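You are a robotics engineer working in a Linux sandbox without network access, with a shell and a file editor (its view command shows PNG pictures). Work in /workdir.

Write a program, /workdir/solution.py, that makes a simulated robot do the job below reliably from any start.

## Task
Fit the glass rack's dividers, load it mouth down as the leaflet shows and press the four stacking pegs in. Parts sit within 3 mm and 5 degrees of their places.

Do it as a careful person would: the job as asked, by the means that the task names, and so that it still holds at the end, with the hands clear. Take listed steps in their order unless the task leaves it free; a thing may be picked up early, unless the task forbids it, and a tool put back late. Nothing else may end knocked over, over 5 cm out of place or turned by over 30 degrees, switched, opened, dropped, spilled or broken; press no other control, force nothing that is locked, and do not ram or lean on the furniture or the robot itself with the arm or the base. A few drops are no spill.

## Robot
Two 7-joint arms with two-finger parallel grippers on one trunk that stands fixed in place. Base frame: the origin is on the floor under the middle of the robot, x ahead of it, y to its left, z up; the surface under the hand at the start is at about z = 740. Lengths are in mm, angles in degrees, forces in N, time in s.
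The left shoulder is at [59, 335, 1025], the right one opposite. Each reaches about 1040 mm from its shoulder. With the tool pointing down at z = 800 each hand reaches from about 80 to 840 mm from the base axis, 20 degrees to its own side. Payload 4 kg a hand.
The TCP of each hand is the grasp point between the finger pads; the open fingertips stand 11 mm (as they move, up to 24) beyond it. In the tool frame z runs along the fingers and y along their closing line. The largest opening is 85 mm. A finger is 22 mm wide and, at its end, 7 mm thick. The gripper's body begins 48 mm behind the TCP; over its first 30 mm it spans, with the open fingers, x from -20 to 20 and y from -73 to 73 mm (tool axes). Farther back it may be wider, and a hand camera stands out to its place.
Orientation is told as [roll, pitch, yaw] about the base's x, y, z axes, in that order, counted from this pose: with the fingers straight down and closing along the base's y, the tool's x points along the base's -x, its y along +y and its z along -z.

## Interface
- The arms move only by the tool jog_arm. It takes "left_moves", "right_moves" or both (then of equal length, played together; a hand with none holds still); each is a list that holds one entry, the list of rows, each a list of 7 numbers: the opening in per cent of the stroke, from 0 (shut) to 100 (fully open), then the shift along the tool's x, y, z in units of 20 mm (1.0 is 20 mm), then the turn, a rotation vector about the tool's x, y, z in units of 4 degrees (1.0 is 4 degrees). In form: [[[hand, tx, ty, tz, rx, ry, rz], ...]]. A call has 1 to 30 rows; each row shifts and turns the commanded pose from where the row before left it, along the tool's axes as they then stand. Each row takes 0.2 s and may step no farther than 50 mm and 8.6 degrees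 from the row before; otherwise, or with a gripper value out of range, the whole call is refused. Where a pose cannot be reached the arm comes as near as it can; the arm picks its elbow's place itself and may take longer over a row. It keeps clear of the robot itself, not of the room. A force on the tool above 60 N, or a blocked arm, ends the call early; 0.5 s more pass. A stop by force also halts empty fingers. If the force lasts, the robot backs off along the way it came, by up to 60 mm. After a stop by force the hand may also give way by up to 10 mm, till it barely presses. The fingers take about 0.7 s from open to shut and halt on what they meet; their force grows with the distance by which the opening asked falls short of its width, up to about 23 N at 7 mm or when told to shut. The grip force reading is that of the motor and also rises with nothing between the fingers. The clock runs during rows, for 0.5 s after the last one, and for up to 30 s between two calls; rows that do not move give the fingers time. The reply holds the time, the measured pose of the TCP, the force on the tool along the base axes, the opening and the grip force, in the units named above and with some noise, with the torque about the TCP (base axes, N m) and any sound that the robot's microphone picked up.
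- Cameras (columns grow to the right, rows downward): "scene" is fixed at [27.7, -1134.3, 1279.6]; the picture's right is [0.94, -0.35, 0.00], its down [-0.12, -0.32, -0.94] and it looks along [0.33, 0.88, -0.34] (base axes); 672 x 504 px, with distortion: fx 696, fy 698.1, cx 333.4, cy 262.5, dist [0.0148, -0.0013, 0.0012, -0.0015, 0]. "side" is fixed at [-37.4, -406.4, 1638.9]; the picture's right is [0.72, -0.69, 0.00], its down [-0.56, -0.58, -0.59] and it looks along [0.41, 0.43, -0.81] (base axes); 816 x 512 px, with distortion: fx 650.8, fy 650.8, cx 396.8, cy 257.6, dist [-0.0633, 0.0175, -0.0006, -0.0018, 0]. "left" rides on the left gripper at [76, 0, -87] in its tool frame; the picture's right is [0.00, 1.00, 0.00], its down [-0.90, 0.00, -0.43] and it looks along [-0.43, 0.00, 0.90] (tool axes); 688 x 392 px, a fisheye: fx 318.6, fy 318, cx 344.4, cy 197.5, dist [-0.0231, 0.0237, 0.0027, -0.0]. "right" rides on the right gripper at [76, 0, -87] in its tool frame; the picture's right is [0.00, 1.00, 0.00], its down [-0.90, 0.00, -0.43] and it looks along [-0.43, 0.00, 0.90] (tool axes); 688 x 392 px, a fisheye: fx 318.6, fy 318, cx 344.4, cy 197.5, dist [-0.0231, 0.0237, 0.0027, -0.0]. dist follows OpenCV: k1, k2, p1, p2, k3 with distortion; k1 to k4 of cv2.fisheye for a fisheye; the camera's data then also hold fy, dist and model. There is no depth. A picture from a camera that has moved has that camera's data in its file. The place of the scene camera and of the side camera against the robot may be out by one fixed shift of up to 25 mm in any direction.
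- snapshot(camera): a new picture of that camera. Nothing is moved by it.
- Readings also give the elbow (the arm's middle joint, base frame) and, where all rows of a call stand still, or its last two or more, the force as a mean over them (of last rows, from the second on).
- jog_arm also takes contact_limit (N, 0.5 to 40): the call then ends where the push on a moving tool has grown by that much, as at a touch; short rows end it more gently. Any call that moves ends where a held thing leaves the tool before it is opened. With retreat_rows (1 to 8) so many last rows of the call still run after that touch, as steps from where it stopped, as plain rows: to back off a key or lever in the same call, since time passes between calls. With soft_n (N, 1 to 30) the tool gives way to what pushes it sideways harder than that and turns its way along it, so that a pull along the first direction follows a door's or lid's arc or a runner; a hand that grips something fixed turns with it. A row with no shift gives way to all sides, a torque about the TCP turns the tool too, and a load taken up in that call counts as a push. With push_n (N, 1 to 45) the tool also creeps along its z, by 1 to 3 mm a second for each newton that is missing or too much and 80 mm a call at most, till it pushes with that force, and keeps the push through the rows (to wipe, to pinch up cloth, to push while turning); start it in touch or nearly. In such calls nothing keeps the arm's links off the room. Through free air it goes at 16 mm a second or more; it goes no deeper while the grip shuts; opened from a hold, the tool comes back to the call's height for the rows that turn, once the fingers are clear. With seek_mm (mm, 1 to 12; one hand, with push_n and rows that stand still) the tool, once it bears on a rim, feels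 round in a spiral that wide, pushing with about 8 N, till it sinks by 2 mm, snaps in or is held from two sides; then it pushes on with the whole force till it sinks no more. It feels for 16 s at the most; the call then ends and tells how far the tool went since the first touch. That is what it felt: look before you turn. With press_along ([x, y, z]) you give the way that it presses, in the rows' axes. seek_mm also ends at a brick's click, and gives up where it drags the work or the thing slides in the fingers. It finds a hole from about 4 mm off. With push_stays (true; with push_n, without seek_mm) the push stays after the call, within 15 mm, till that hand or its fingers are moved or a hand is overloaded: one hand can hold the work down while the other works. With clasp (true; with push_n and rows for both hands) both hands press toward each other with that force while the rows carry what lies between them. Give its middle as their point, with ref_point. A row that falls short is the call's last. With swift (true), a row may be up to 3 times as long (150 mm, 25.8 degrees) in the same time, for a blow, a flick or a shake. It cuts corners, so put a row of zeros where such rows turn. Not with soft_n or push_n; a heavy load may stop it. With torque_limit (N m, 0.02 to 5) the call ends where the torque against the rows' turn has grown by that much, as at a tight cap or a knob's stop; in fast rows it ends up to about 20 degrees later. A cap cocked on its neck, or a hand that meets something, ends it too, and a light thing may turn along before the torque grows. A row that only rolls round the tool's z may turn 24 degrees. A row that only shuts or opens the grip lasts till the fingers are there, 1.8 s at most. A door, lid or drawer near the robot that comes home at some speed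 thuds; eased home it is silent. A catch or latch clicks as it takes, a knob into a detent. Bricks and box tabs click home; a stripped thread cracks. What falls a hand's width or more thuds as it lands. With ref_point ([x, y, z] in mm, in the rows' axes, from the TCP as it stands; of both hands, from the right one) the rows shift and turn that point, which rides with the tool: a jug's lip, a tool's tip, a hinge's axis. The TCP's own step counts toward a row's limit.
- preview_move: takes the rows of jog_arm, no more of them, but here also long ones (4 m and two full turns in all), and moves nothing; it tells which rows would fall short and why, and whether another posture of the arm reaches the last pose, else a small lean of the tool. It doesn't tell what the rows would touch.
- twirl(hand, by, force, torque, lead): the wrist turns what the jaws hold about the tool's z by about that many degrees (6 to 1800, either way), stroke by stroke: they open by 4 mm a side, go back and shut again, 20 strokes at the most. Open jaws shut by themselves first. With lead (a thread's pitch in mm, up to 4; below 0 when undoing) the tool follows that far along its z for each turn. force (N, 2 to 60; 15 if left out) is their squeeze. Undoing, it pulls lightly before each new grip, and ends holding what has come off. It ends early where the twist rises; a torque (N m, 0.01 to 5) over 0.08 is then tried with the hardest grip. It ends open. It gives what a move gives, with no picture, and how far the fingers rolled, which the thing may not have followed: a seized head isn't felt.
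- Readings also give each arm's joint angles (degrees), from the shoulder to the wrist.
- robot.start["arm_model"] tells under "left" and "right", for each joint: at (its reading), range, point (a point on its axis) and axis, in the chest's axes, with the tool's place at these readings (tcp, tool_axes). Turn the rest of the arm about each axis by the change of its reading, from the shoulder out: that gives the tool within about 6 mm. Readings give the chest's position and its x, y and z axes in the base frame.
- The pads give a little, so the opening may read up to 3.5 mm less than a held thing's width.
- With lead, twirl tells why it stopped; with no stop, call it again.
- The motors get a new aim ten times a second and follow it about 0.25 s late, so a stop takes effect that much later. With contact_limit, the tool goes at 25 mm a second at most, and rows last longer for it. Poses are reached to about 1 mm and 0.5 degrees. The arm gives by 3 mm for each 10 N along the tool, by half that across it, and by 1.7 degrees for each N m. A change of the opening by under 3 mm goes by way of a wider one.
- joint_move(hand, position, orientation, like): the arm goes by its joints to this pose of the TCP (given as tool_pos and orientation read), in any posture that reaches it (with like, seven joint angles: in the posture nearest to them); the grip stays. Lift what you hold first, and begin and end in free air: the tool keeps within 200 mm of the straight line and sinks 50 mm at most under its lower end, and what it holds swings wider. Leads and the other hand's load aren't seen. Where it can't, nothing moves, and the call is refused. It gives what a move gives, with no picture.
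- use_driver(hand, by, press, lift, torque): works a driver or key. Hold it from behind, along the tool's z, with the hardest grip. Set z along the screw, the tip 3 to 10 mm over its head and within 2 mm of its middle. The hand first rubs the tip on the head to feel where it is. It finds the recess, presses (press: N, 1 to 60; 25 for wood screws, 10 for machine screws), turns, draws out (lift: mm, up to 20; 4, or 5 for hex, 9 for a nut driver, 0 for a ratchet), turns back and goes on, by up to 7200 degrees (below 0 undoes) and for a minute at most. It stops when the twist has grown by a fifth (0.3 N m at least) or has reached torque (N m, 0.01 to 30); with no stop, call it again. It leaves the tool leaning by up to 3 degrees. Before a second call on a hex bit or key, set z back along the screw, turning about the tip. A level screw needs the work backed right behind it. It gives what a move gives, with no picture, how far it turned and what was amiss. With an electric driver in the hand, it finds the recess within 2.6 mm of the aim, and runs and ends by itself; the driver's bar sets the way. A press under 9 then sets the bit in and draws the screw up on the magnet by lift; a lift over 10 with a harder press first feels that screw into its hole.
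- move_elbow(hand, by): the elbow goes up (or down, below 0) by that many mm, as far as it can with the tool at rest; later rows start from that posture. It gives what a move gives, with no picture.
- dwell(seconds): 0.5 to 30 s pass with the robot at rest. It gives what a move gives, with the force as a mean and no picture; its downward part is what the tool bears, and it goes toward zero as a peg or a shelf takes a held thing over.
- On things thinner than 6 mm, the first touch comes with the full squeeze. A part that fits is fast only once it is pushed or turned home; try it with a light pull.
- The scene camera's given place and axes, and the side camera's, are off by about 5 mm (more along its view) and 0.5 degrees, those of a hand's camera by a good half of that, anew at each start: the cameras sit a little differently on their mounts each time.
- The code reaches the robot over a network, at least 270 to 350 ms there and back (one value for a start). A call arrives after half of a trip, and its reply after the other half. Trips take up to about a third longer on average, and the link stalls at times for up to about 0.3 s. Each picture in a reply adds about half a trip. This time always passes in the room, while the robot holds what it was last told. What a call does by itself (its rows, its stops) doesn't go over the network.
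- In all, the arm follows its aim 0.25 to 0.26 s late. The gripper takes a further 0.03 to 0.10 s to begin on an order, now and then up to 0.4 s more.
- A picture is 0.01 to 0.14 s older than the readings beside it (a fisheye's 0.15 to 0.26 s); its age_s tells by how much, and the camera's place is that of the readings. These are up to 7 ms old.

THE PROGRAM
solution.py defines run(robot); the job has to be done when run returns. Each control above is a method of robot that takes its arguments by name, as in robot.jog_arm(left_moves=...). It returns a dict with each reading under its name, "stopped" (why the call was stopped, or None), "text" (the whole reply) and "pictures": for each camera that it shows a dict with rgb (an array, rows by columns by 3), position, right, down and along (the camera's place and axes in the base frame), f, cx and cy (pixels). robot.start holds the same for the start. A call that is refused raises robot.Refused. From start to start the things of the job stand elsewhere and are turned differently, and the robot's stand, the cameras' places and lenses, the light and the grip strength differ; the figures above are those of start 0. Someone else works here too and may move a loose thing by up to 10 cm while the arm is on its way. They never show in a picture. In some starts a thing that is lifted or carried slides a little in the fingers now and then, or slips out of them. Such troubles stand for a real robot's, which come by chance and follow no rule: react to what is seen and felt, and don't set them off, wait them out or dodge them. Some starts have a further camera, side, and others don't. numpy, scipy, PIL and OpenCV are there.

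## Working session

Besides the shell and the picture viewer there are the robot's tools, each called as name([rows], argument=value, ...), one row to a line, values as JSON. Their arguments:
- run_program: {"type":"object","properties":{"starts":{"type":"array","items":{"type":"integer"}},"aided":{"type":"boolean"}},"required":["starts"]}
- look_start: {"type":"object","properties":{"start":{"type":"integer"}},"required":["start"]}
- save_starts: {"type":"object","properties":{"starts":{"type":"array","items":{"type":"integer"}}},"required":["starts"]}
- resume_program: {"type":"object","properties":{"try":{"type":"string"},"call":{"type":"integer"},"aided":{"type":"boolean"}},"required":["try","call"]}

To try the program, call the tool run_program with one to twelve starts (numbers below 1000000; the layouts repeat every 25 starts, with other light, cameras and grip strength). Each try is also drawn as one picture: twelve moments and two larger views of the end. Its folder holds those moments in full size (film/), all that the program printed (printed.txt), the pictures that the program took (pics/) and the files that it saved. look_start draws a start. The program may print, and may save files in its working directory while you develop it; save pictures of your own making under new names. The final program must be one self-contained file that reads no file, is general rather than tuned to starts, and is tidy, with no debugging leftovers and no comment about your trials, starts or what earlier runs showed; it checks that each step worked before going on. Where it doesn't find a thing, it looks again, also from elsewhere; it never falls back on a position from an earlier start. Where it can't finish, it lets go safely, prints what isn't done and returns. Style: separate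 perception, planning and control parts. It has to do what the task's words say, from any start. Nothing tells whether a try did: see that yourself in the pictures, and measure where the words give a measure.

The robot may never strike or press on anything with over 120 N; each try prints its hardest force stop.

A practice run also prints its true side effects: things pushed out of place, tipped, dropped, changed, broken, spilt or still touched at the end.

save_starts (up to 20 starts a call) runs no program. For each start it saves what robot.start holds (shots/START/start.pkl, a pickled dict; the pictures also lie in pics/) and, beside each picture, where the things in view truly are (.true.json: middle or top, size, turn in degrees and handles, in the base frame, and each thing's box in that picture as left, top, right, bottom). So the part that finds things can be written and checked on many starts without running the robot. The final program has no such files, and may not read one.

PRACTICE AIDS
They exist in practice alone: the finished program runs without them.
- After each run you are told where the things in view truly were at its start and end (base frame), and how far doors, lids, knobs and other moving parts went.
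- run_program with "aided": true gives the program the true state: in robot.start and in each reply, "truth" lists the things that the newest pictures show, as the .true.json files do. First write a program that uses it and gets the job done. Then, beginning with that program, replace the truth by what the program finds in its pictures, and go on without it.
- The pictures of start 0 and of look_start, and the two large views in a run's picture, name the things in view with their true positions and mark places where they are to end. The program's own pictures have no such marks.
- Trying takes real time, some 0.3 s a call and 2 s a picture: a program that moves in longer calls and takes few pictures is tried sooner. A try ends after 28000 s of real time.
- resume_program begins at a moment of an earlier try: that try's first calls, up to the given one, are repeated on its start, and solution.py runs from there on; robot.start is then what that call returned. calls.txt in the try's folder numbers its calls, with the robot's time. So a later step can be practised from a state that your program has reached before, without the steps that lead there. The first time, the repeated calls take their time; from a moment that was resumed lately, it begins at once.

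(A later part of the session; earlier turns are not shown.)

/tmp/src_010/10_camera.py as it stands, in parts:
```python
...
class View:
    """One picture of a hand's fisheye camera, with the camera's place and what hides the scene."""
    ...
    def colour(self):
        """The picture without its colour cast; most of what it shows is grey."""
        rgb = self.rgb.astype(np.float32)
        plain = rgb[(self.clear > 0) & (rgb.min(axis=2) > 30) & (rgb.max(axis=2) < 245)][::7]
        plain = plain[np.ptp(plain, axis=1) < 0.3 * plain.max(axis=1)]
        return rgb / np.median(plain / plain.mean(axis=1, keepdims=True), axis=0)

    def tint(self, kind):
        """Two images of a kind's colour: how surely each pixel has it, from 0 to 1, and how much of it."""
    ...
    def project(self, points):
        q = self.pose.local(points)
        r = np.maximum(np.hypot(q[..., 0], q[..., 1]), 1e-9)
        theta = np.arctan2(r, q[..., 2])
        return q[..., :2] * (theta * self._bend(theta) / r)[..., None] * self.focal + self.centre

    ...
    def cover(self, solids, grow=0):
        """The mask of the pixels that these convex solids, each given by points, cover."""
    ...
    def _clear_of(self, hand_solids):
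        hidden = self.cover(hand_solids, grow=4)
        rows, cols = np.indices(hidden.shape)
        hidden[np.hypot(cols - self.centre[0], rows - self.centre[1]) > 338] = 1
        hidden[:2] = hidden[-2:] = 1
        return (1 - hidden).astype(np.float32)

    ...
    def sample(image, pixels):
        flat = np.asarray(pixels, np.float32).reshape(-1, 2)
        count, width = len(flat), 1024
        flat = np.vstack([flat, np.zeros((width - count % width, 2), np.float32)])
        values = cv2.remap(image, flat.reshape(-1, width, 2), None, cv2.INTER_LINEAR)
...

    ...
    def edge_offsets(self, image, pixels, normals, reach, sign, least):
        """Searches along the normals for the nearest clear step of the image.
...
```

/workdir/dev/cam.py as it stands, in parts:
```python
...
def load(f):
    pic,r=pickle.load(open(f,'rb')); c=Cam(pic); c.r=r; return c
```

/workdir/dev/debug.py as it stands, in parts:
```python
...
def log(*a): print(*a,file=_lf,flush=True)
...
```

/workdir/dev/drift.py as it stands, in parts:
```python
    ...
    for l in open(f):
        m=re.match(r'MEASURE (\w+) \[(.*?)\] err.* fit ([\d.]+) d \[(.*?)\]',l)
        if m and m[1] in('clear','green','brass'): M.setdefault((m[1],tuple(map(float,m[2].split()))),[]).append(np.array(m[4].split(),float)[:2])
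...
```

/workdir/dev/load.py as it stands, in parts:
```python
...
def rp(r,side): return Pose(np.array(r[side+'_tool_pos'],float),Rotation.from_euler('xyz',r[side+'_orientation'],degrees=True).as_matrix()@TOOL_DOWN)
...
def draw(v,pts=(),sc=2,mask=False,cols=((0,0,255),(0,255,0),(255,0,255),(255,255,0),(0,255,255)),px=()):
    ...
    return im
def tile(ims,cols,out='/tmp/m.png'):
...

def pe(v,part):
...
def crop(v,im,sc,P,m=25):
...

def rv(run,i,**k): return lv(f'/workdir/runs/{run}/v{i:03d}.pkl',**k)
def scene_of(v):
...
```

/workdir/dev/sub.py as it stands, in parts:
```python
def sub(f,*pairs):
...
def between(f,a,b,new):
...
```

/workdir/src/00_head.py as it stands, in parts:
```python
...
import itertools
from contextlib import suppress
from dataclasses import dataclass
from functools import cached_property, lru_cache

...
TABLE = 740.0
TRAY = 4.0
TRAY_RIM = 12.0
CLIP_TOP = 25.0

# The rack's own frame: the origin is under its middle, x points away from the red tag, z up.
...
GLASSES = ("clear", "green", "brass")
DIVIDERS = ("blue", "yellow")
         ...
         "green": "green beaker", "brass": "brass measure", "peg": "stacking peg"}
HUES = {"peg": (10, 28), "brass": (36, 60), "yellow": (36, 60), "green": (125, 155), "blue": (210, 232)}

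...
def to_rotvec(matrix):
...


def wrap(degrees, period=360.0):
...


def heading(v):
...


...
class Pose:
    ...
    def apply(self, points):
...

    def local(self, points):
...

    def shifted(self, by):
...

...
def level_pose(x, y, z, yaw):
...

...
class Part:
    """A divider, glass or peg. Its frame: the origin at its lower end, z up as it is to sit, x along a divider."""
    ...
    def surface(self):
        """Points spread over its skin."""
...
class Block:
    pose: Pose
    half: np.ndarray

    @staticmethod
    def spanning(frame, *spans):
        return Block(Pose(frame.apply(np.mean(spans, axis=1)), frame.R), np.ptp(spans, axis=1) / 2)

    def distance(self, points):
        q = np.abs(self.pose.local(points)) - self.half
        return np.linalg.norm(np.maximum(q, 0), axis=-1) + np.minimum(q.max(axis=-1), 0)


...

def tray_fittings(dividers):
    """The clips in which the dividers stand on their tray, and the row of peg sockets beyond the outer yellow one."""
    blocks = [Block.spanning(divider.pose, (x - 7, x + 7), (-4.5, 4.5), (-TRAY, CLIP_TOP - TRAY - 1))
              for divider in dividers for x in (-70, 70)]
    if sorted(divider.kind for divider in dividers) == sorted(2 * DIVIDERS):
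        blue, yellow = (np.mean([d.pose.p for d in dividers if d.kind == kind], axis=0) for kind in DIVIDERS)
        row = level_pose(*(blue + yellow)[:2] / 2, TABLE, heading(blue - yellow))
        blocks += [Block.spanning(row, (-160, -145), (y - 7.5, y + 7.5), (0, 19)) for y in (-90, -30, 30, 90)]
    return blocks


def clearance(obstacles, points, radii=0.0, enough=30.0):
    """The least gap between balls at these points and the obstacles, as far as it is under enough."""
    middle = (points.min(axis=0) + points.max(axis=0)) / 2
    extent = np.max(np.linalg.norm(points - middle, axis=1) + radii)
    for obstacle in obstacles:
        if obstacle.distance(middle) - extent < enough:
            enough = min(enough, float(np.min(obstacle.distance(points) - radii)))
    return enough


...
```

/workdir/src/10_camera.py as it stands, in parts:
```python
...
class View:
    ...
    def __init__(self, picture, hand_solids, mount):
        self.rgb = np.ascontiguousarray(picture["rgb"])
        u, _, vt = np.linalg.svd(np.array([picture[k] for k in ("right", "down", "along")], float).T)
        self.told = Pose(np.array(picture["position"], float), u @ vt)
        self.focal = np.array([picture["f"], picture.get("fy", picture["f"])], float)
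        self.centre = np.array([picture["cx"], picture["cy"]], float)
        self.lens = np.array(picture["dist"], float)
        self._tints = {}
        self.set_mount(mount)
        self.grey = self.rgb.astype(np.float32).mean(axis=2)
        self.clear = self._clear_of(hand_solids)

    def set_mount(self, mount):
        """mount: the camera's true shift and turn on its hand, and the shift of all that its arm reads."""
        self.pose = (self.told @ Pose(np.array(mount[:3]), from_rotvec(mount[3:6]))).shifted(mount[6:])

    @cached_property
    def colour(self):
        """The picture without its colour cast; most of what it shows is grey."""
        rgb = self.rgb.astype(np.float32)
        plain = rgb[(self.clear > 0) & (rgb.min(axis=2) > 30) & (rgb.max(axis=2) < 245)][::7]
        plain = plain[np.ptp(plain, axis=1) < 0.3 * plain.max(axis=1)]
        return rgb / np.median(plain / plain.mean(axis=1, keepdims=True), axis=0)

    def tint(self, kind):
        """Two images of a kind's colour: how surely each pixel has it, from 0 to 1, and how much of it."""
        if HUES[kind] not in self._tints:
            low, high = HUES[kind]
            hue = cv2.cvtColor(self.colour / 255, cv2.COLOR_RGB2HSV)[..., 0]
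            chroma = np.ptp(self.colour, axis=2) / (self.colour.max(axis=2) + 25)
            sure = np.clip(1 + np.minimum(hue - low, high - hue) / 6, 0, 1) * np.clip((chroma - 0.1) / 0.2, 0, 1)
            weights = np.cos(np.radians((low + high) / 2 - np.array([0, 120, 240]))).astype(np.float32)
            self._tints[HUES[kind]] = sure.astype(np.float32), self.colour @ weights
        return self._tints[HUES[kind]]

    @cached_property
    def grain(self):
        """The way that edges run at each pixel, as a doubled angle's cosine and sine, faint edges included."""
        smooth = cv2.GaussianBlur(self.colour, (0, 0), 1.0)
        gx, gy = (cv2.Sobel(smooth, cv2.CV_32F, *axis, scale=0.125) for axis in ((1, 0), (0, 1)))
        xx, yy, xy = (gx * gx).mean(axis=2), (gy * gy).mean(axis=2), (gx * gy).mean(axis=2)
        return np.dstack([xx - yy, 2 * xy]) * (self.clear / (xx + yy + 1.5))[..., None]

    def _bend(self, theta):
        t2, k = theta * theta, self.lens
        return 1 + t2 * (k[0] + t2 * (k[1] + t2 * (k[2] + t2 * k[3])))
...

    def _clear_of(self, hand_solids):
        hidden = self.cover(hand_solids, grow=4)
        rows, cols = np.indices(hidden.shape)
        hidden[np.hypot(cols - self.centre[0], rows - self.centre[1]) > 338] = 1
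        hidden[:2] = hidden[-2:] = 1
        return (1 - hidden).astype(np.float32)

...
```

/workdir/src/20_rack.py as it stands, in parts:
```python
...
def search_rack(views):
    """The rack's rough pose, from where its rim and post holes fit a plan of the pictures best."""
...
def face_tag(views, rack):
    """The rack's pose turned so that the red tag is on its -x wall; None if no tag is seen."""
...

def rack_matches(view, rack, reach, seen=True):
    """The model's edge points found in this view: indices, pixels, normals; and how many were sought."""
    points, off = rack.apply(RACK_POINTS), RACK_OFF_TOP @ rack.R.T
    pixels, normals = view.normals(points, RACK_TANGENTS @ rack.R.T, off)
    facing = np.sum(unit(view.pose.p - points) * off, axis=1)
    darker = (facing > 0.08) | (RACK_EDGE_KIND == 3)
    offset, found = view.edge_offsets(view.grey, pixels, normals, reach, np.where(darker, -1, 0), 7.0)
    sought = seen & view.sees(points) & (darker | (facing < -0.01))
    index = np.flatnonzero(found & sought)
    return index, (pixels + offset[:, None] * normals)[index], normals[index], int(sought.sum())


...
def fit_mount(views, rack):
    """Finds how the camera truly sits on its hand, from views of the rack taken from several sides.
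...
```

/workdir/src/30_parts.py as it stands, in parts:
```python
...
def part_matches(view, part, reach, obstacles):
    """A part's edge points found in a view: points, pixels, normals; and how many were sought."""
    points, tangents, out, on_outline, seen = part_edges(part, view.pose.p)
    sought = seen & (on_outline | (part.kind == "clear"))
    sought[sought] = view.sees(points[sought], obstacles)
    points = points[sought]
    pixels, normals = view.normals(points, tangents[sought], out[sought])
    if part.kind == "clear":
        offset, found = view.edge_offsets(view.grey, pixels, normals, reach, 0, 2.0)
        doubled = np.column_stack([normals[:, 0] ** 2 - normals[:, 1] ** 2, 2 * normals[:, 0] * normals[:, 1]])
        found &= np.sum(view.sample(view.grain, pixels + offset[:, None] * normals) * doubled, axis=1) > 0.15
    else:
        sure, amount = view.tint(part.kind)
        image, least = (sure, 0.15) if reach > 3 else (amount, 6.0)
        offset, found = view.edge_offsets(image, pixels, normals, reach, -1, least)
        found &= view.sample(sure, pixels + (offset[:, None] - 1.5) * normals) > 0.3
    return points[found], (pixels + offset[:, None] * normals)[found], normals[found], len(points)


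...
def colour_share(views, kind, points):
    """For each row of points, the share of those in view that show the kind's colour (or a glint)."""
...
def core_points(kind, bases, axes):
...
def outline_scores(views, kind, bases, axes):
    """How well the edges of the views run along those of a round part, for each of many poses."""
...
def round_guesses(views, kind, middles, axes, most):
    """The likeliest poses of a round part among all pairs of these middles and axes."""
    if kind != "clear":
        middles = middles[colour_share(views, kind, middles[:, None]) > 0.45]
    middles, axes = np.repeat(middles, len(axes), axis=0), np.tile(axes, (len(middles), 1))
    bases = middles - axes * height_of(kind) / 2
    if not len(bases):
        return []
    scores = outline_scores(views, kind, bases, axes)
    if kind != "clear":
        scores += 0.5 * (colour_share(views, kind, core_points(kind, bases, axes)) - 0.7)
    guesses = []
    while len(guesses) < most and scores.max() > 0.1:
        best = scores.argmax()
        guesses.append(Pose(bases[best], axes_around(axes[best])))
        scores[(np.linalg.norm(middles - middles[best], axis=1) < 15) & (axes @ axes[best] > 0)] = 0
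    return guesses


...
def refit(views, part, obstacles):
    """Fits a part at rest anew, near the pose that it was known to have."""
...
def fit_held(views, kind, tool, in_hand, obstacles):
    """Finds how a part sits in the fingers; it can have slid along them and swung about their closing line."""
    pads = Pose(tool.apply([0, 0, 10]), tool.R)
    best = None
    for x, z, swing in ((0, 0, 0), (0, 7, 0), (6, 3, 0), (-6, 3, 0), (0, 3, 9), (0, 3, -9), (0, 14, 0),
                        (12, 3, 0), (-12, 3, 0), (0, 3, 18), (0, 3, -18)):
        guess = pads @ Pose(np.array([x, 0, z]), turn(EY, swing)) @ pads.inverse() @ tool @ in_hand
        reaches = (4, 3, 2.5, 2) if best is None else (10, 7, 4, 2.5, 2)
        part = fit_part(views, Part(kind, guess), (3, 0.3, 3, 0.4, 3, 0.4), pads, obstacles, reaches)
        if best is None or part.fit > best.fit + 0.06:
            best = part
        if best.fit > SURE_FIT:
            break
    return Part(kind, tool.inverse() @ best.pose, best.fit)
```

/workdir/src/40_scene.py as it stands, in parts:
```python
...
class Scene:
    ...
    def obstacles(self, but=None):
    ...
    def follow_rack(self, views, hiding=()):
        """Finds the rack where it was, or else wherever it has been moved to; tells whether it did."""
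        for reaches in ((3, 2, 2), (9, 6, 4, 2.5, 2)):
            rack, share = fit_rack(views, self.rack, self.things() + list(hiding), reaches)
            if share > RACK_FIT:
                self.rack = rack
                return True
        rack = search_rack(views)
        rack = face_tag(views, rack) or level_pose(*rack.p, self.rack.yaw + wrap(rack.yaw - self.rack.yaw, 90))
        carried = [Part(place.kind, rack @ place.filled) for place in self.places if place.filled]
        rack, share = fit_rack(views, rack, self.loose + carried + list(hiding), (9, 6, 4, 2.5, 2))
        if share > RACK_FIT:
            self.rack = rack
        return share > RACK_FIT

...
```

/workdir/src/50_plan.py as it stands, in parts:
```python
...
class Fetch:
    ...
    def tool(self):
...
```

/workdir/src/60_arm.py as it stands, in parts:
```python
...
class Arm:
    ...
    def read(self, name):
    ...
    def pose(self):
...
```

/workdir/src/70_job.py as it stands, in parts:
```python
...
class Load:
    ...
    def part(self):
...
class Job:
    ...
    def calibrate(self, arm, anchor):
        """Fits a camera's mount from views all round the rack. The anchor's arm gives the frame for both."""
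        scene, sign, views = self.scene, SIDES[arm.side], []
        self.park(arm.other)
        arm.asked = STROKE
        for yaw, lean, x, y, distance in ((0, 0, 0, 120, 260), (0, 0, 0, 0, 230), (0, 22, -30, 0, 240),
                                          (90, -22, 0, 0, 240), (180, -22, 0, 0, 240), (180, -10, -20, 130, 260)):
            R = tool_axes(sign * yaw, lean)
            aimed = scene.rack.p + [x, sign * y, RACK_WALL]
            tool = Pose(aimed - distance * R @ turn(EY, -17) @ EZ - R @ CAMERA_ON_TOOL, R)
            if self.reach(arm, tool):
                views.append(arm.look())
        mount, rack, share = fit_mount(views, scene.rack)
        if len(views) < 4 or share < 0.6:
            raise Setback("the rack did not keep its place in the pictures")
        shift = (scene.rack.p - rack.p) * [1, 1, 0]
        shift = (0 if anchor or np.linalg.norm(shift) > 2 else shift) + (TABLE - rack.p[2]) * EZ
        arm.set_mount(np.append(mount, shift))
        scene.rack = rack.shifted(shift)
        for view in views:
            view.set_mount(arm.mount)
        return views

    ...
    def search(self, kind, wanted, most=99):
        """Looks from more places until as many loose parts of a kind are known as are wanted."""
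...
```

View /tmp/m.png

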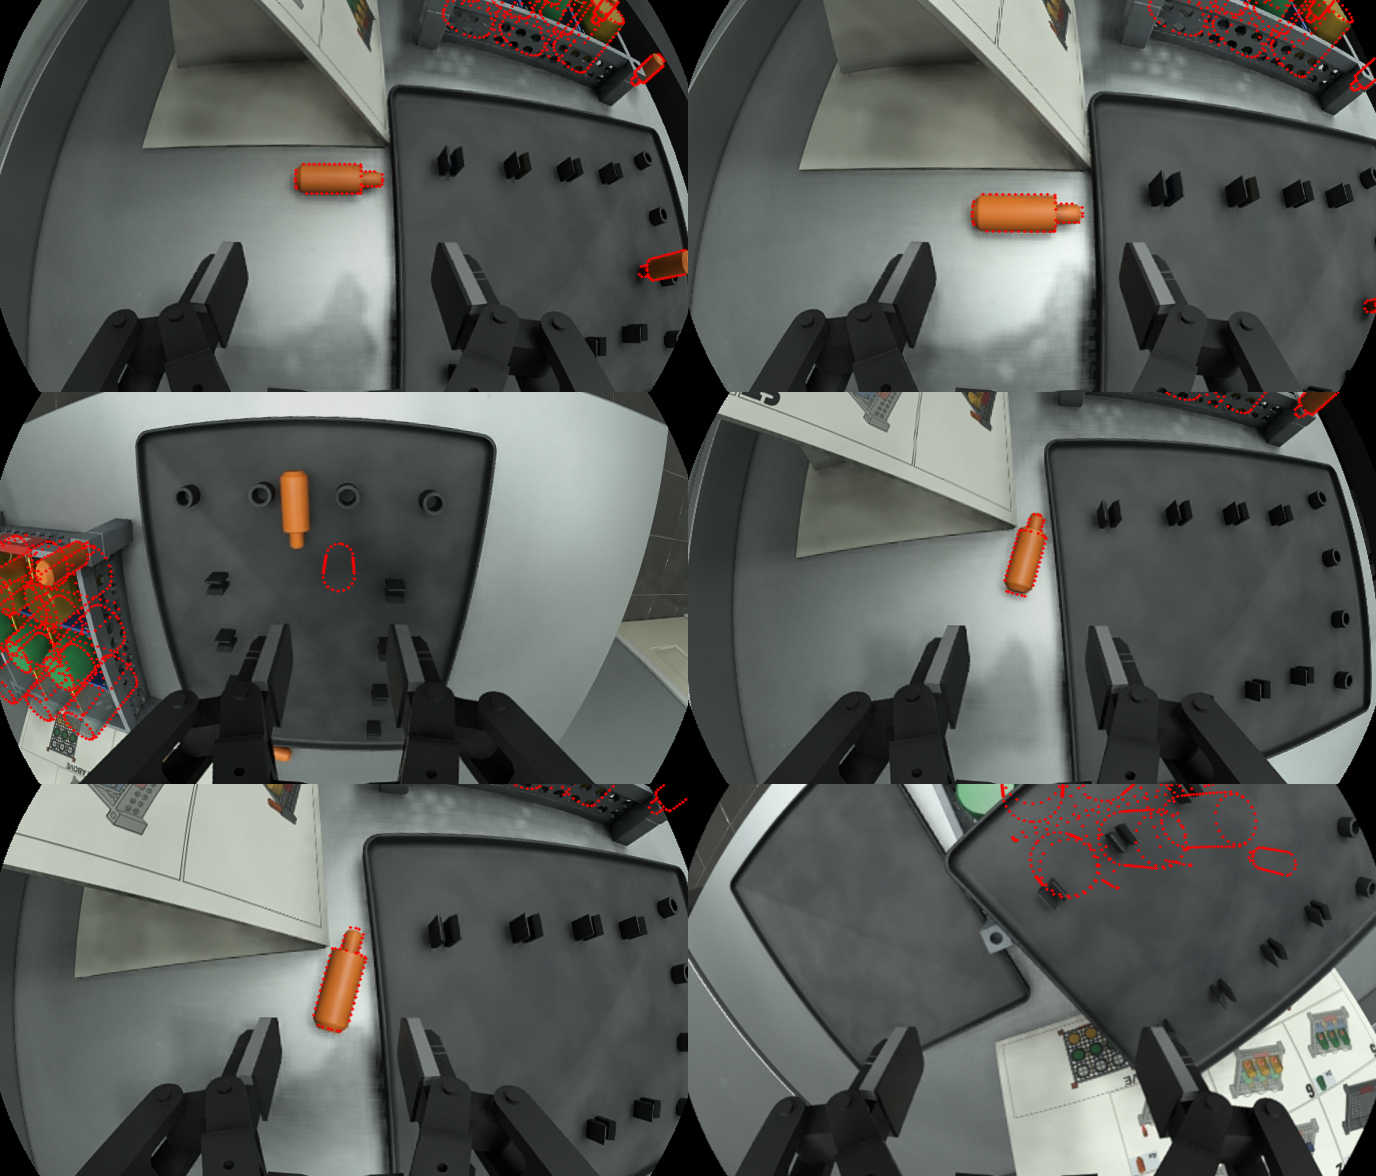

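```bash
cd /workdir; python3 - <<'E'
import json,glob
for f in sorted(glob.glob('shots/*/pics/*scene*.true.json')):
    d=json.load(open(f))
    L=d if isinstance(d,list) else d.get('things',d)
    if not L: continue
    print(f)
    for t in L:
        n=t.get('name','')
        if 'tray' in n or 'divider' in n or 'rack' in n or 'glass' in n or 'leaf' in n: print('  ',{k:v for k,v in t.items() if k not in('box','handles')})
E
```

```text
shots/1/pics/000_scene.true.json
   {'name': 'glass rack', 'centre': [560.0, 0.0, 770.0], 'size': [237.0, 237.0, 61.0], 'yaw': -90.0, 'tilt': 0, 'foot_top_z': [740.0, 801.0]}
   {'name': 'blue divider', 'centre': [681.0, 310.0, 771.0], 'size': [193.0, 3.0, 54.0], 'yaw': -91.0, 'tilt': 0, 'foot_top_z': [744.0, 798.0]}
   {'name': 'yellow divider', 'centre': [626.0, 311.0, 771.0], 'size': [193.0, 3.0, 54.0], 'yaw': -91.0, 'tilt': 0, 'foot_top_z': [744.0, 798.0]}
   {'name': 'blue divider', 'centre': [571.0, 312.0, 771.0], 'size': [193.0, 3.0, 54.0], 'yaw': -91.0, 'tilt': 0, 'foot_top_z': [744.0, 798.0]}
   {'name': 'yellow divider', 'centre': [516.0, 313.0, 771.0], 'size': [193.0, 3.0, 54.0], 'yaw': -91.0, 'tilt': 0, 'foot_top_z': [744.0, 798.0]}
   {'name': 'tasting glass', 'centre': [447.0, -193.0, 788.0], 'size': [52.0, 51.0, 88.0], 'yaw': 89.0, 'tilt': 180, 'foot_top_z': [744.0, 832.0]}
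   {'name': 'tasting glass', 'centre': [546.0, -278.0, 788.0], 'size': [52.0, 51.0, 88.0], 'yaw': 89.0, 'tilt': 180, 'foot_top_z': [744.0, 832.0]}
   {'name': 'tasting glass', 'centre': [645.0, -363.0, 788.0], 'size': [52.0, 51.0, 88.0], 'yaw': 89.0, 'tilt': 180, 'foot_top_z': [744.0, 832.0]}
shots/11/pics/000_scene.true.json
   {'name': 'glass rack', 'centre': [517.0, 15.0, 770.0], 'size': [237.0, 237.0, 61.0], 'yaw': 91.0, 'tilt': 0, 'foot_top_z': [740.0, 801.0]}
   {'name': 'blue divider', 'centre': [686.0, 298.0, 771.0], 'size': [193.0, 3.0, 54.0], 'yaw': -91.0, 'tilt': 0, 'foot_top_z': [744.0, 798.0]}
   {'name': 'yellow divider', 'centre': [631.0, 299.0, 771.0], 'size': [193.0, 3.0, 54.0], 'yaw': -91.0, 'tilt': 0, 'foot_top_z': [744.0, 798.0]}
   {'name': 'blue divider', 'centre': [576.0, 299.0, 771.0], 'size': [193.0, 3.0, 54.0], 'yaw': -91.0, 'tilt': 0, 'foot_top_z': [744.0, 798.0]}
   {'name': 'yellow divider', 'centre': [521.0, 300.0, 771.0], 'size': [193.0, 3.0, 54.0], 'yaw': -91.0, 'tilt': 0, 'foot_top_z': [744.0, 798.0]}
   {'name': 'tasting glass', 'centre': [456.0, -206.0, 788.0], 'size': [52.0, 51.0, 88.0], 'yaw': 89.0, 'tilt': 180, 'foot_top_z': [744.0, 832.0]}
   {'name': 'tasting glass', 'centre': [555.0, -290.0, 788.0], 'size': [52.0, 51.0, 88.0], 'yaw': 89.0, 'tilt': 180, 'foot_top_z': [744.0, 832.0]}
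   {'name': 'tasting glass', 'centre': [654.0, -375.0, 788.0], 'size': [52.0, 51.0, 88.0], 'yaw': 89.0, 'tilt': 180, 'foot_top_z': [744.0, 832.0]}
shots/4/pics/000_scene.true.json
   {'name': 'glass rack', 'centre': [567.0, -98.0, 770.0], 'size': [237.0, 237.0, 61.0], 'yaw': -80.0, 'tilt': 0, 'foot_top_z': [740.0, 801.0]}
   {'name': 'blue divider', 'centre': [680.0, 195.0, 771.0], 'size': [193.0, 3.0, 54.0], 'yaw': -90.0, 'tilt': 0, 'foot_top_z': [744.0, 798.0]}
   {'name': 'yellow divider', 'centre': [625.0, 195.0, 771.0], 'size': [193.0, 3.0, 54.0], 'yaw': -90.0, 'tilt': 0, 'foot_top_z': [744.0, 798.0]}
   {'name': 'blue divider', 'centre': [570.0, 195.0, 771.0], 'size': [193.0, 3.0, 54.0], 'yaw': -90.0, 'tilt': 0, 'foot_top_z': [744.0, 798.0]}
   {'name': 'yellow divider', 'centre': [515.0, 195.0, 771.0], 'size': [193.0, 3.0, 54.0], 'yaw': -90.0, 'tilt': 0, 'foot_top_z': [744.0, 798.0]}
   {'name': 'tasting glass', 'centre': [455.0, -312.0, 788.0], 'size': [52.0, 51.0, 88.0], 'yaw': 90.0, 'tilt': 180, 'foot_top_z': [744.0, 832.0]}
   {'name': 'tasting glass', 'centre': [555.0, -395.0, 788.0], 'size': [52.0, 51.0, 88.0], 'yaw': 90.0, 'tilt': 180, 'foot_top_z': [744.0, 832.0]}
   {'name': 'tasting glass', 'centre': [655.0, -478.0, 788.0], 'size': [52.0, 51.0, 88.0], 'yaw': 90.0, 'tilt': 180, 'foot_top_z': [744.0, 832.0]}
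```

```bash
cd /workdir; cat >> dev/load.py <<'E'
def survey_views(run,idx=range(3,19)):
    v24=rv(run,24); mts={v24.r['side']:v24.r['mount'],('left' if v24.r['side']=='right' else 'right'):v24.r['other_mount']}
    return [rv(run,i,mount=mts[rv(run,i).r['side']]) for i in idx], scene_of(rv(run,19))
def ortho(v,frame,half,sc=2):
    a,b=np.meshgrid(np.arange(-half[0],half[0],1/sc),np.arange(-half[1],half[1],1/sc))
    return v.sample(v.rgb,v.project(frame.apply(np.stack([a,b,0*a],-1))))[...,::-1].copy()
E
cat > /tmp/c.py <<'E'
exec(open('/workdir/dev/load.py').read())
vs,sc=survey_views('012_start60')
D=[p for p in sc.loose if p.kind in DIVIDERS]
blue, yellow = (np.mean([d.pose.p for d in D if d.kind == kind], axis=0) for kind in DIVIDERS)
row = level_pose(*(blue + yellow)[:2] / 2, TABLE+10, heading(blue - yellow))
G=np.mean([p.pose.p for p in sc.loose if p.kind in GLASSES],axis=0); grow=level_pose(*G[:2],TABLE+10,row.yaw)
print(row.p,row.yaw,grow.local([p.pose.p for p in sc.loose if p.kind in GLASSES])[:,:2].round().tolist())
ims=[]
for v,f in ((rv('012_start60',125),row),(rv('012_start60',105),row),(vs[14],grow),(vs[13],grow)):
    im=ortho(v,f,(220,170),1.6)
    for x in range(-200,201,20): cv2.line(im,(int((x+220)*1.6),0),(int((x+220)*1.6),12 if x%100 else 600),(0,0,255))
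    for y in range(-160,161,20): cv2.line(im,(0,int((y+170)*1.6)),(12 if y%100 else 800,int((y+170)*1.6)),(0,0,255))
    ims.append(im)
tile(ims,2)
E
python3 /tmp/c.py
```

```text
[554.14 285.79 750.  ] -1.067398518943497 [[-1.0, 83.0], [100.0, 1.0], [-99.0, -84.0], [99.0, 84.0], [-100.0, -1.0], [1.0, -83.0], [101.0, -82.0], [0.0, -0.0], [-100.0, 82.0]]
```

View /tmp/m.png

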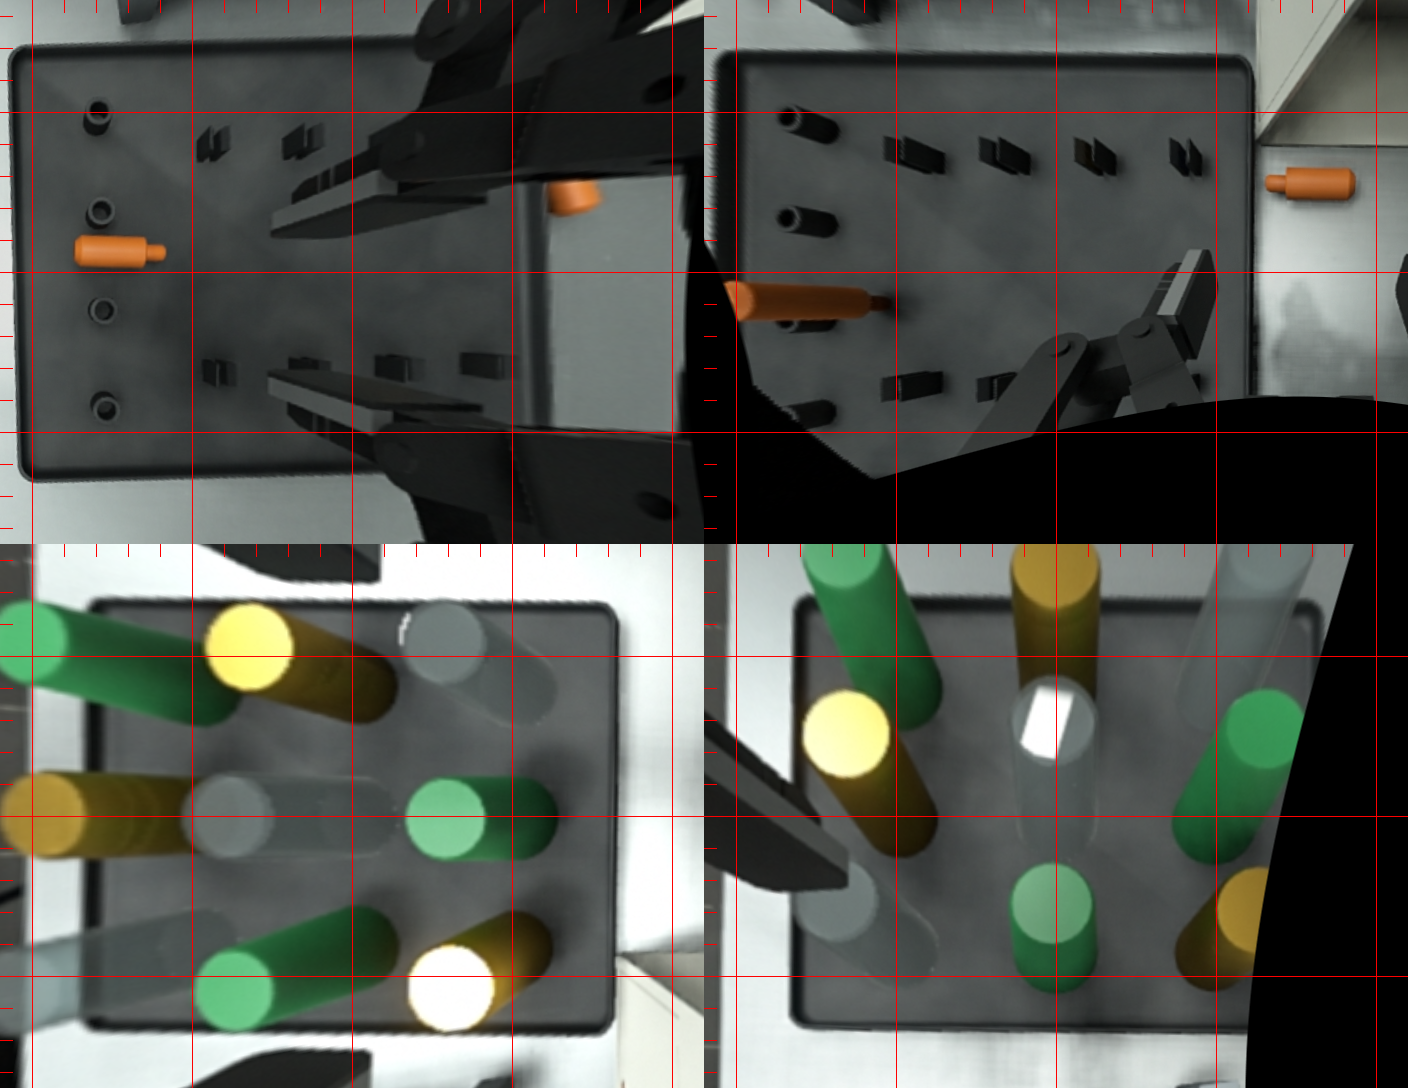

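```bash
cd /workdir; cp -r src /tmp/src_012; cat dev/sub.py; cat > /tmp/e.py <<'E'
exec(open('/workdir/dev/sub.py').read())
sub('00_head.py',
("""TRAY_RIM = 12.0
CLIP_TOP = 25.0
""","""TRAY_RIM = 13.0
TRAY_HALF = (165.0, 135.0)
TRAY_SLOTS = (-40.0, 15.0, 70.0, 125.0)
CLIP_TOP = 25.0
"""),
("""HUES = {"peg": (10, 28), "brass": (36, 60), "yellow": (36, 60), "green": (125, 155), "blue": (210, 232)}""",
 """HUES = {"peg": (10, 28), "brass": (36, 60), "yellow": (36, 60), "green": (125, 155), "blue": (210, 232), "clear": None}"""))
between('00_head.py','def tray_fittings','def clearance','''def tray_blocks(tray, fitted):
    """A tray's rim; the dividers' tray is also fitted with clips for them and a row of sockets."""
    x, y = TRAY_HALF
    spans = [((side * x - 2 - 2 * side, side * x + 2 - 2 * side), (-y, y), (0, TRAY_RIM)) for side in (1, -1)]
    spans += [((-x, x), (side * y - 2 - 2 * side, side * y + 2 - 2 * side), (0, TRAY_RIM)) for side in (1, -1)]
    if fitted:
        spans += [((x - 4.5, x + 4.5), (y - 7, y + 7), (0, CLIP_TOP - 1)) for x in TRAY_SLOTS for y in (-70, 70)]
        spans += [((-117.5, -102.5), (y - 7.5, y + 7.5), (0, 19)) for y in (-90, -30, 30, 90)]
    return [Block.spanning(tray, *span) for span in spans]


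''')
sub('10_camera.py',
("""        self.clear = self._clear_of(hand_solids)
""","""        self.hand_solids = hand_solids
        self.clear = self._clear_of(hand_solids)
"""))
between('10_camera.py','    def tint(self, kind):','    @cached_property\n    def grain','''    def tint(self, kind):
        """Two images of a kind's colour: how surely each pixel has it, from 0 to 1, and how much of it."""
        if HUES[kind] not in self._tints:
            images = self._hue(*HUES[kind]) if HUES[kind] else self._veil()
            self._tints[HUES[kind]] = [image.astype(np.float32) for image in images]
        return self._tints[HUES[kind]]

    def _hue(self, low, high):
        hue = cv2.cvtColor(self.colour / 255, cv2.COLOR_RGB2HSV)[..., 0]
        chroma = np.ptp(self.colour, axis=2) / (self.colour.max(axis=2) + 25)
        sure = np.clip(1 + np.minimum(hue - low, high - hue) / 6, 0, 1) * np.clip((chroma - 0.1) / 0.2, 0, 1)
        return sure, self.colour @ np.cos(np.radians((low + high) / 2 - np.array([0, 120, 240])))

    def _veil(self):
        """Clear glass makes grey things slightly green; before vivid or glaring ones that cannot be told."""
        soft = cv2.GaussianBlur(self.colour, (0, 0), 1.5)
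        green = soft @ np.array([-0.55, 1, -0.45]) / (soft.mean(axis=2) + 10)
        untold = (np.ptp(soft, axis=2) > 0.2 * soft.max(axis=2)) | (self.rgb.max(axis=2) > 250)
        return np.where(untold, 0.35, np.clip((green - 0.006) / 0.008, 0, 1)), green

''')
sub('10_camera.py',
("""    @staticmethod
    def sample(""","""    def between_fingers(self, tool):
        \"\"\"The same view for what this tool holds: only a finger on the camera's side hides any of that.\"\"\"
        eye, view = tool.local(self.pose.p)[1], copy(self)
        middles = tool.local([solid.mean(axis=0) for solid in self.hand_solids])
        behind = (np.linalg.norm(middles, axis=1) < 80) & (np.sign(middles[:, 1]) * eye < 20) & (np.abs(middles[:, 1]) > 1)
        view.clear = self._clear_of(itertools.compress(self.hand_solids, ~behind), grow=2)
        return view

    @staticmethod
    def sample("""),
("""    def _clear_of(self, hand_solids):
        hidden = self.cover(hand_solids, grow=4)""","""    def _clear_of(self, hand_solids, grow=4):
        hidden = self.cover(hand_solids, grow)"""))
sub('00_head.py',("from contextlib import suppress\n","from contextlib import suppress\nfrom copy import copy\n"))
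sub('20_rack.py',
("""def rack_matches(""",'''def search_known_rack(views, known):
    """The rough pose of a rack that may have been moved; where its tag is not seen, it has not been turned round."""
    rack = search_rack(views)
    return face_tag(views, rack) or level_pose(*rack.p, known.yaw + wrap(rack.yaw - known.yaw, 90))


def rack_matches('''))
sub('40_scene.py',
("""        rack = search_rack(views)
        rack = face_tag(views, rack) or level_pose(*rack.p, self.rack.yaw + wrap(rack.yaw - self.rack.yaw, 90))
""","""        rack = search_known_rack(views, self.rack)
"""))
sub('70_job.py',("fit_mount(views, scene.rack)","fit_mount(views, search_known_rack(views, scene.rack))"))
sub('30_parts.py',
("""    if part.kind == "clear":
        offset, found = view.edge_offsets(view.grey, pixels, normals, reach, 0, 2.0)
""","""    sure, amount = view.tint(part.kind)
    if part.kind == "clear":
        offset, found = view.edge_offsets(view.grey, pixels, normals, reach, 0, 2.0)
"""),
("""* doubled, axis=1) > 0.15
    else:
        sure, amount = view.tint(part.kind)
""","""* doubled, axis=1) > 0.15
        found &= view.sample(sure, pixels + (offset[:, None] - 3.0) * normals) > 0.3
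    else:
"""),
("""    if kind != "clear":
        middles = middles[colour_share(views, kind, middles[:, None]) > 0.45]
""","""    middles = middles[colour_share(views, kind, middles[:, None]) > 0.45]
"""),
("""    scores = outline_scores(views, kind, bases, axes)
    if kind != "clear":
        scores += 0.5 * (colour_share(views, kind, core_points(kind, bases, axes)) - 0.7)
""","""    scores = outline_scores(views, kind, bases, axes)
    scores += 0.5 * (colour_share(views, kind, core_points(kind, bases, axes)) - 0.7)
"""),
("""    pads = Pose(tool.apply([0, 0, 10]), tool.R)
""","""    pads = Pose(tool.apply([0, 0, 10]), tool.R)
    views = views if kind == "clear" else [view.between_fingers(tool) for view in views]
"""))
E
python3 /tmp/e.py
cat > /tmp/held.py <<'E'
exec(open('/workdir/dev/load.py').read())
import re
def pairs(run,kind):
    L=open('/workdir/runs/%s/log.txt'%run).read().split('\n'); last=[]
    for n,l in enumerate(L):
        m=re.match(r' +look v(\d+)',l)
        if m: last.append(int(m[1]))
        if l.startswith('  INHAND '+kind):
            z=None
            for k in L[n+1:n+14]:
                if 'INHAND' in k or 'SETBACK' in k: break
                if 'snap' in k: z=float(re.search(r'\[(.*?)\]',k)[1].split()[2])
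            yield last[-2:],l,z
if __name__=='__main__':
  kind=sys.argv[1]
  for s in sys.argv[2:]:
    run='012_start'+s
    for (i,j),l,z in pairs(run,kind):
        vs=[rv(run,i),rv(run,j)]; sc=scene_of(vs[0]); side,k,ih=sc.load; tool=vs[0].tool
        h=fit_held(vs,k,tool,ih,sc.obstacles())
        zz=(Pose(np.array([0,0,z]),tool.R)@h.pose).p[2] if z else 0
        print(s,i,'prior',ih.p.round(1),'old',re.sub(r' +',' ',l[9+len(kind):]).split('yaw')[0],l.split('fit')[1][:5],'new',h.pose.p.round(1),(h.axis*100).round(),'%.2f'%h.fit,'seat z %.1f'%zz)
E
python3 /tmp/held.py peg 50 53 56 57 58 60 61
```

```text
def sub(f,*pairs):
    f='/workdir/'+f; s=open(f).read()
    for a,b in pairs:
        assert a in s,(f,a)
        s=s.replace(a,b)
    open(f,'w').write(s)
def between(f,a,b,new):
    f='/workdir/'+f; s=open(f).read(); i=s.index(a); j=s.index(b,i) if b else len(s)
    open(f,'w').write(s[:i]+new+s[j:])
50 102 prior [-30.   -0.   39.8] old  [-30.3 -0. 39.4] ax[ 86 0 -50]   0.45 new [-30.3  -0.   39.4] [ 86.   0. -50.] 0.45 seat z 785.6
50 108 prior [19.5 -0.1 45.7] old  [18.5 0.4 46.1] ax[-47 0 -89]   0.59 new [18.5  0.4 46.1] [-47.  -0. -89.] 0.59 seat z 788.4
50 114 prior [-0.6 -0.  49.5] old  [-0.4 0.1 49.4] ax[ 2 0 -100]   0.78 new [-0.4  0.1 49.4] [   2.    0. -100.] 0.78 seat z 787.7
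50 120 prior [-0.2  0.2 49.8] old  [ 0.6 0.4 48.1] ax[ 2 -1 -100]   0.50 new [ 0.6  0.4 48.1] [   2.   -1. -100.] 0.50 seat z 787.6
53 99 prior [ 0.3 -0.  49.6] old  [ 1. 0.2 47.6] ax[ 2 0 -100]   0.65 new [ 1.   0.2 47.6] [   2.   -0. -100.] 0.65 seat z 788.0
53 105 prior [ 0.7 -0.  49.3] old  [ 1.1 0.2 48.4] ax[ 1 0 -100]   0.55 new [ 1.1  0.2 48.4] [   1.   -0. -100.] 0.55 seat z 788.3
53 111 prior [-9.4  0.  48.9] old  [-9.2 0.2 47.9] ax[ 28 0 -96]   0.60 new [-9.2  0.2 47.9] [ 28.  -0. -96.] 0.60 seat z 787.5
53 117 prior [-0.7 -0.1 49.3] old  [-0.4 0.1 47.9] ax[ 3 0 -100]   0.65 new [-0.4  0.1 47.9] [   3.    0. -100.] 0.65 seat z 787.3
53 161 prior [-0.5  0.1 49.2] old  [ 3.3 -0.1 47.2] ax[ -7 0 -100]   0.60 new [ 3.3 -0.1 47.2] [  -7.   -0. -100.] 0.60 seat z 0.0
56 99 prior [ 0.3  0.1 50.2] old  [ 1.1 0. 48.2] ax[ 2 0 -100]   0.62 new [ 1.1  0.  48.2] [   2.   -0. -100.] 0.62 seat z 787.8
56 105 prior [ 0.3 -0.1 51. ] old  [ 0.6 -0.2 50.7] ax[ 1 0 -100]   0.65 new [ 0.6 -0.2 50.7] [   1.    0. -100.] 0.65 seat z 787.5
56 112 prior [-9.6 -0.  49. ] old  [-7.8 0.1 46.9] ax[ 27 0 -96]   0.58 new [-7.8  0.1 46.9] [ 27.   0. -96.] 0.58 seat z 788.4
56 118 prior [-0.3 -0.  49.1] old  [-0.4 0.1 49. ] ax[ 0 0 -100]   0.76 new [-0.4  0.1 49. ] [  -0.   -0. -100.] 0.76 seat z 786.8
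57 101 prior [ 0.5  0.  49.7] old  [ 0.8 0.2 48.3] ax[ 4 0 -100]   0.47 new [ 0.8  0.2 48.3] [   4.   -0. -100.] 0.47 seat z 788.9
57 113 prior [-0.6 -0.  49. ] old  [-0.3 0.2 47.5] ax[ 2 0 -100]   0.47 new [-0.3  0.2 47.5] [   2.    0. -100.] 0.47 seat z 788.1
57 119 prior [-0.2  0.  49.2] old  [ 0.2 0.2 47.4] ax[ 2 0 -100]   0.55 new [ 0.2  0.2 47.4] [   2.   -0. -100.] 0.55 seat z 788.4
57 125 prior [-0.1 -0.1 49.5] old  [ 0.3 0. 47.2] ax[ 4 0 -100]   0.53 new [ 0.3  0.  47.2] [   4.    0. -100.] 0.53 seat z 789.0
58 102 prior [ 0.7  0.1 48.9] old  [ 0.7 0.3 48.2] ax[ 3 -1 -100]   0.78 new [ 0.7  0.3 48.2] [   3.   -1. -100.] 0.78 seat z 788.5
58 108 prior [ 1.  -0.1 49.3] old  [-0. 0. 53.] ax[ -6 0 -100]   0.53 new [-0.  0. 53.] [  -6.    0. -100.] 0.53 seat z 0.0
58 110 prior [-0.  0. 53.] old  [-0.4 0.1 52.9] ax[ -4 0 -100]   0.41 new [-0.4  0.1 52.9] [  -4.    0. -100.] 0.41 seat z 0.0
58 112 prior [-0.4  0.1 52.9] old  [-0.1 0.3 52. ] ax[ -1 0 -100]   0.53 new [-0.1  0.3 52. ] [  -1.    0. -100.] 0.53 seat z 784.8
58 118 prior [-0.3  0.  49.7] old  [-0. 0.2 48.7] ax[ 2 0 -100]   0.53 new [-0.   0.2 48.7] [   2.   -0. -100.] 0.53 seat z 787.5
58 124 prior [-0.4  0.  49.3] old  [ 0.4 0.2 47.4] ax[ 1 0 -100]   0.47 new [ 0.4  0.2 47.4] [   1.   -0. -100.] 0.47 seat z 787.3
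60 109 prior [-0.6 -0.2 48.8] old  [-0.5 -0.2 47.1] ax[ 3 1 -100]   0.53 new [-0.5 -0.2 47.1] [   3.    1. -100.] 0.53 seat z 788.5
60 118 prior [ 0.6 -0.  50. ] old  [ 1.4 -0.1 47.6] ax[ 1 0 -100]   0.68 new [ 1.4 -0.1 47.6] [   1.    0. -100.] 0.68 seat z 788.2
60 128 prior [-35.9   0.   17.5] old  [-42.1 0.3 16.3] ax[100 0 0]   0.84 new [-42.1   0.3  16.3] [100.  -0.  -0.] 0.84 seat z 0.0
60 130 prior [-42.1   0.3  16.3] old  [-42.1 0.1 16.5] ax[100 0 1]   0.85 new [-42.1   0.1  16.5] [100.  -0.   1.] 0.85 seat z 787.6
61 99 prior [ 0.5 -0.  50.6] old  [ 0. 0.1 49.5] ax[ 4 0 -100]   0.65 new [ 0.   0.1 49.5] [   4.    0. -100.] 0.65 seat z 788.3
61 105 prior [ 0.7 -0.  50.2] old  [ 0.4 -0.1 49.7] ax[ 2 0 -100]   0.70 new [ 0.4 -0.1 49.7] [   2.    0. -100.] 0.70 seat z 788.2
61 117 prior [18.3  0.1 43.9] old  [18.2 -0. 42.6] ax[-48 0 -88]   0.81 new [18.2 -0.  42.6] [-48.  -0. -88.] 0.81 seat z 787.9
61 123 prior [-0.3  0.  50.4] old  [ 0.2 -0. 48.6] ax[ 1 0 -100]   0.55 new [ 0.2 -0.  48.6] [   1.   -0. -100.] 0.55 seat z 787.8
61 191 prior [-0.7 -0.  49.9] old  [-2.3 0.1 49.3] ax[ 1 0 -100]   0.16 new [-2.3  0.1 49.3] [   1.   -0. -100.] 0.16 seat z 0.0Traceback (most recent call last):
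  File "/tmp/e.py", line 2, in <module>
    sub('00_head.py',
    ~~~^^^^^^^^^^^^^^
    ("""TRAY_RIM = 12.0
    ^^^^^^^^^^^^^^^^^^^
    ...<6 lines>...
    ("""HUES = {"peg": (10, 28), "brass": (36, 60), "yellow": (36, 60), "green": (125, 155), "blue": (210, 232)}""",
    ^^^^^^^^^^^^^^^^^^^^^^^^^^^^^^^^^^^^^^^^^^^^^^^^^^^^^^^^^^^^^^^^^^^^^^^^^^^^^^^^^^^^^^^^^^^^^^^^^^^^^^^^^^^^^^^^
     """HUES = {"peg": (10, 28), "brass": (36, 60), "yellow": (36, 60), "green": (125, 155), "blue": (210, 232), "clear": None}"""))
     ^^^^^^^^^^^^^^^^^^^^^^^^^^^^^^^^^^^^^^^^^^^^^^^^^^^^^^^^^^^^^^^^^^^^^^^^^^^^^^^^^^^^^^^^^^^^^^^^^^^^^^^^^^^^^^^^^^^^^^^^^^^^^^^
  File "<string>", line 2, in sub
FileNotFoundError: [Errno 2] No such file or directory: '/workdir/00_head.py'
```

```bash
cd /workdir; sed -i "s#f='/workdir/'+f#f='/workdir/'+(f if '/' in f else 'src/'+f)#" dev/sub.py; python3 /tmp/e.py; cat > /tmp/c.py <<'E'
exec(open('/workdir/dev/load.py').read())
ims=[]
for run,i in (('012_start60',106),('012_start60',127),('012_start60',136),('012_start58',108),('012_start58',109),('012_start57',119),('012_start57',120),('012_start61',103)):
    v=rv(run,i); sc=scene_of(v)
    if sc.load:
        T=v.tool if sc.load[0]==v.r['side'] else rp(v.r,sc.load[0]).shifted(v.r['other_mount'][6:]); p=Part('peg',T@sc.load[2])
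    else:
        p=min((p for p in sc.loose if p.kind=='peg'),key=lambda p:np.linalg.norm(p.middle-v.tool.p)); p=refit([v],p,[])
    u=v.project(p.surface()); s=min(8,int(330/(np.ptp(u,axis=0).max()+20)))
    ims.append(crop(v,draw(v,[pe(v,p)],sc=s),s,p.surface(),10))
tile(ims,4)
E
python3 /tmp/c.py
```

```text
(no output)
```

View /tmp/m.png

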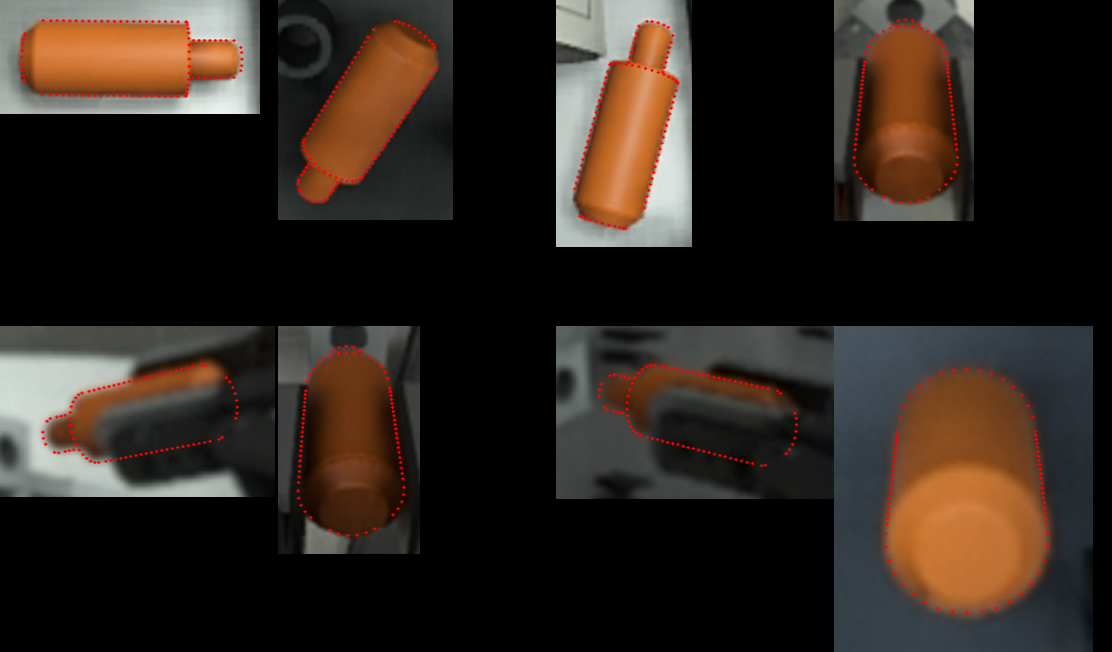

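```bash
cd /workdir; python3 - <<'E'
s=open('/tmp/held.py').read()
s=s[:s.index("if __name__")]+'''
def dataset(kind,starts=(50,51,53,55,56,57,58,59,60,61)):
    D=[]
    for s in starts:
        run='012_start%d'%s
        for (i,j),l,z in pairs(run,kind):
            vs=[rv(run,i),rv(run,j)]; sc=scene_of(vs[0])
            D.append((s,i,vs,sc,z))
    return D
def report(D,verbose=False):
    R=[]
    for s,i,vs,sc,z in D:
        side,k,ih=sc.load; tool=vs[0].tool
        if not z: continue
        for v in vs: v._tints={}
        h=fit_held(vs,k,tool,ih,sc.obstacles())
        zz=(Pose(np.array([0,0,z]),tool.R)@h.pose).p[2]
        d=h.pose.p-ih.p; sw=to_rotvec(h.pose.R@ih.R.T)[1]
        R.append((d[0],d[2],sw,h.fit,zz))
        if verbose: print(s,i,np.array(R[-1]))
    R=np.array(R); print('dx dz swing fit seatz: median',np.median(R,0),'mad',1.48*np.median(np.abs(R-np.median(R,0)),0),'min',R.min(0),'max',R.max(0))
'''
open('/tmp/held.py','w').write(s)
E
cat > /tmp/c.py <<'E'
exec(open('/tmp/held.py').read())
D=dataset('peg')
report(D)
bf=View.between_fingers; View.between_fingers=lambda s,t:s; print('old mask'); report(D); View.between_fingers=bf
_h=View._hue
for off in (25,60):
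    def h2(self,lo,hi):
        a,b=_h(self,lo,hi); return a,b/(self.colour.max(axis=2)+off)*(100+off)
    View._hue=h2; print('norm',off); report(D)
E
python3 /tmp/c.py
```

```text
dx dz swing fit seatz: median [  0.2   -1.14  -1.37   0.63 787.88] mad [0.53 0.98 0.82 0.11 0.91] min [ -1.35  -3.83  -4.55   0.36 785.54] max [  1.07   1.09   0.85   0.78 789.9 ]
old mask
dx dz swing fit seatz: median [  0.26  -1.19  -1.14   0.6  787.89] mad [0.42 0.93 0.61 0.11 0.67] min [ -1.04  -2.44  -2.46   0.45 784.74] max [  1.8    1.23   0.61   0.85 789.  ]
norm 25
dx dz swing fit seatz: median [  0.65  -1.58  -1.37   0.7  788.47] mad [0.83 1.35 0.9  0.08 0.98] min [ -1.96  -4.58  -4.93   0.43 785.99] max [  1.76   0.89   1.62   0.84 790.51]
norm 60
dx dz swing fit seatz: median [  0.55  -1.47  -1.55   0.7  788.54] mad [0.59 1.15 0.77 0.11 1.19] min [ -1.7   -5.8   -6.34   0.42 786.19] max [  1.48   0.68   1.28   0.84 789.74]
```

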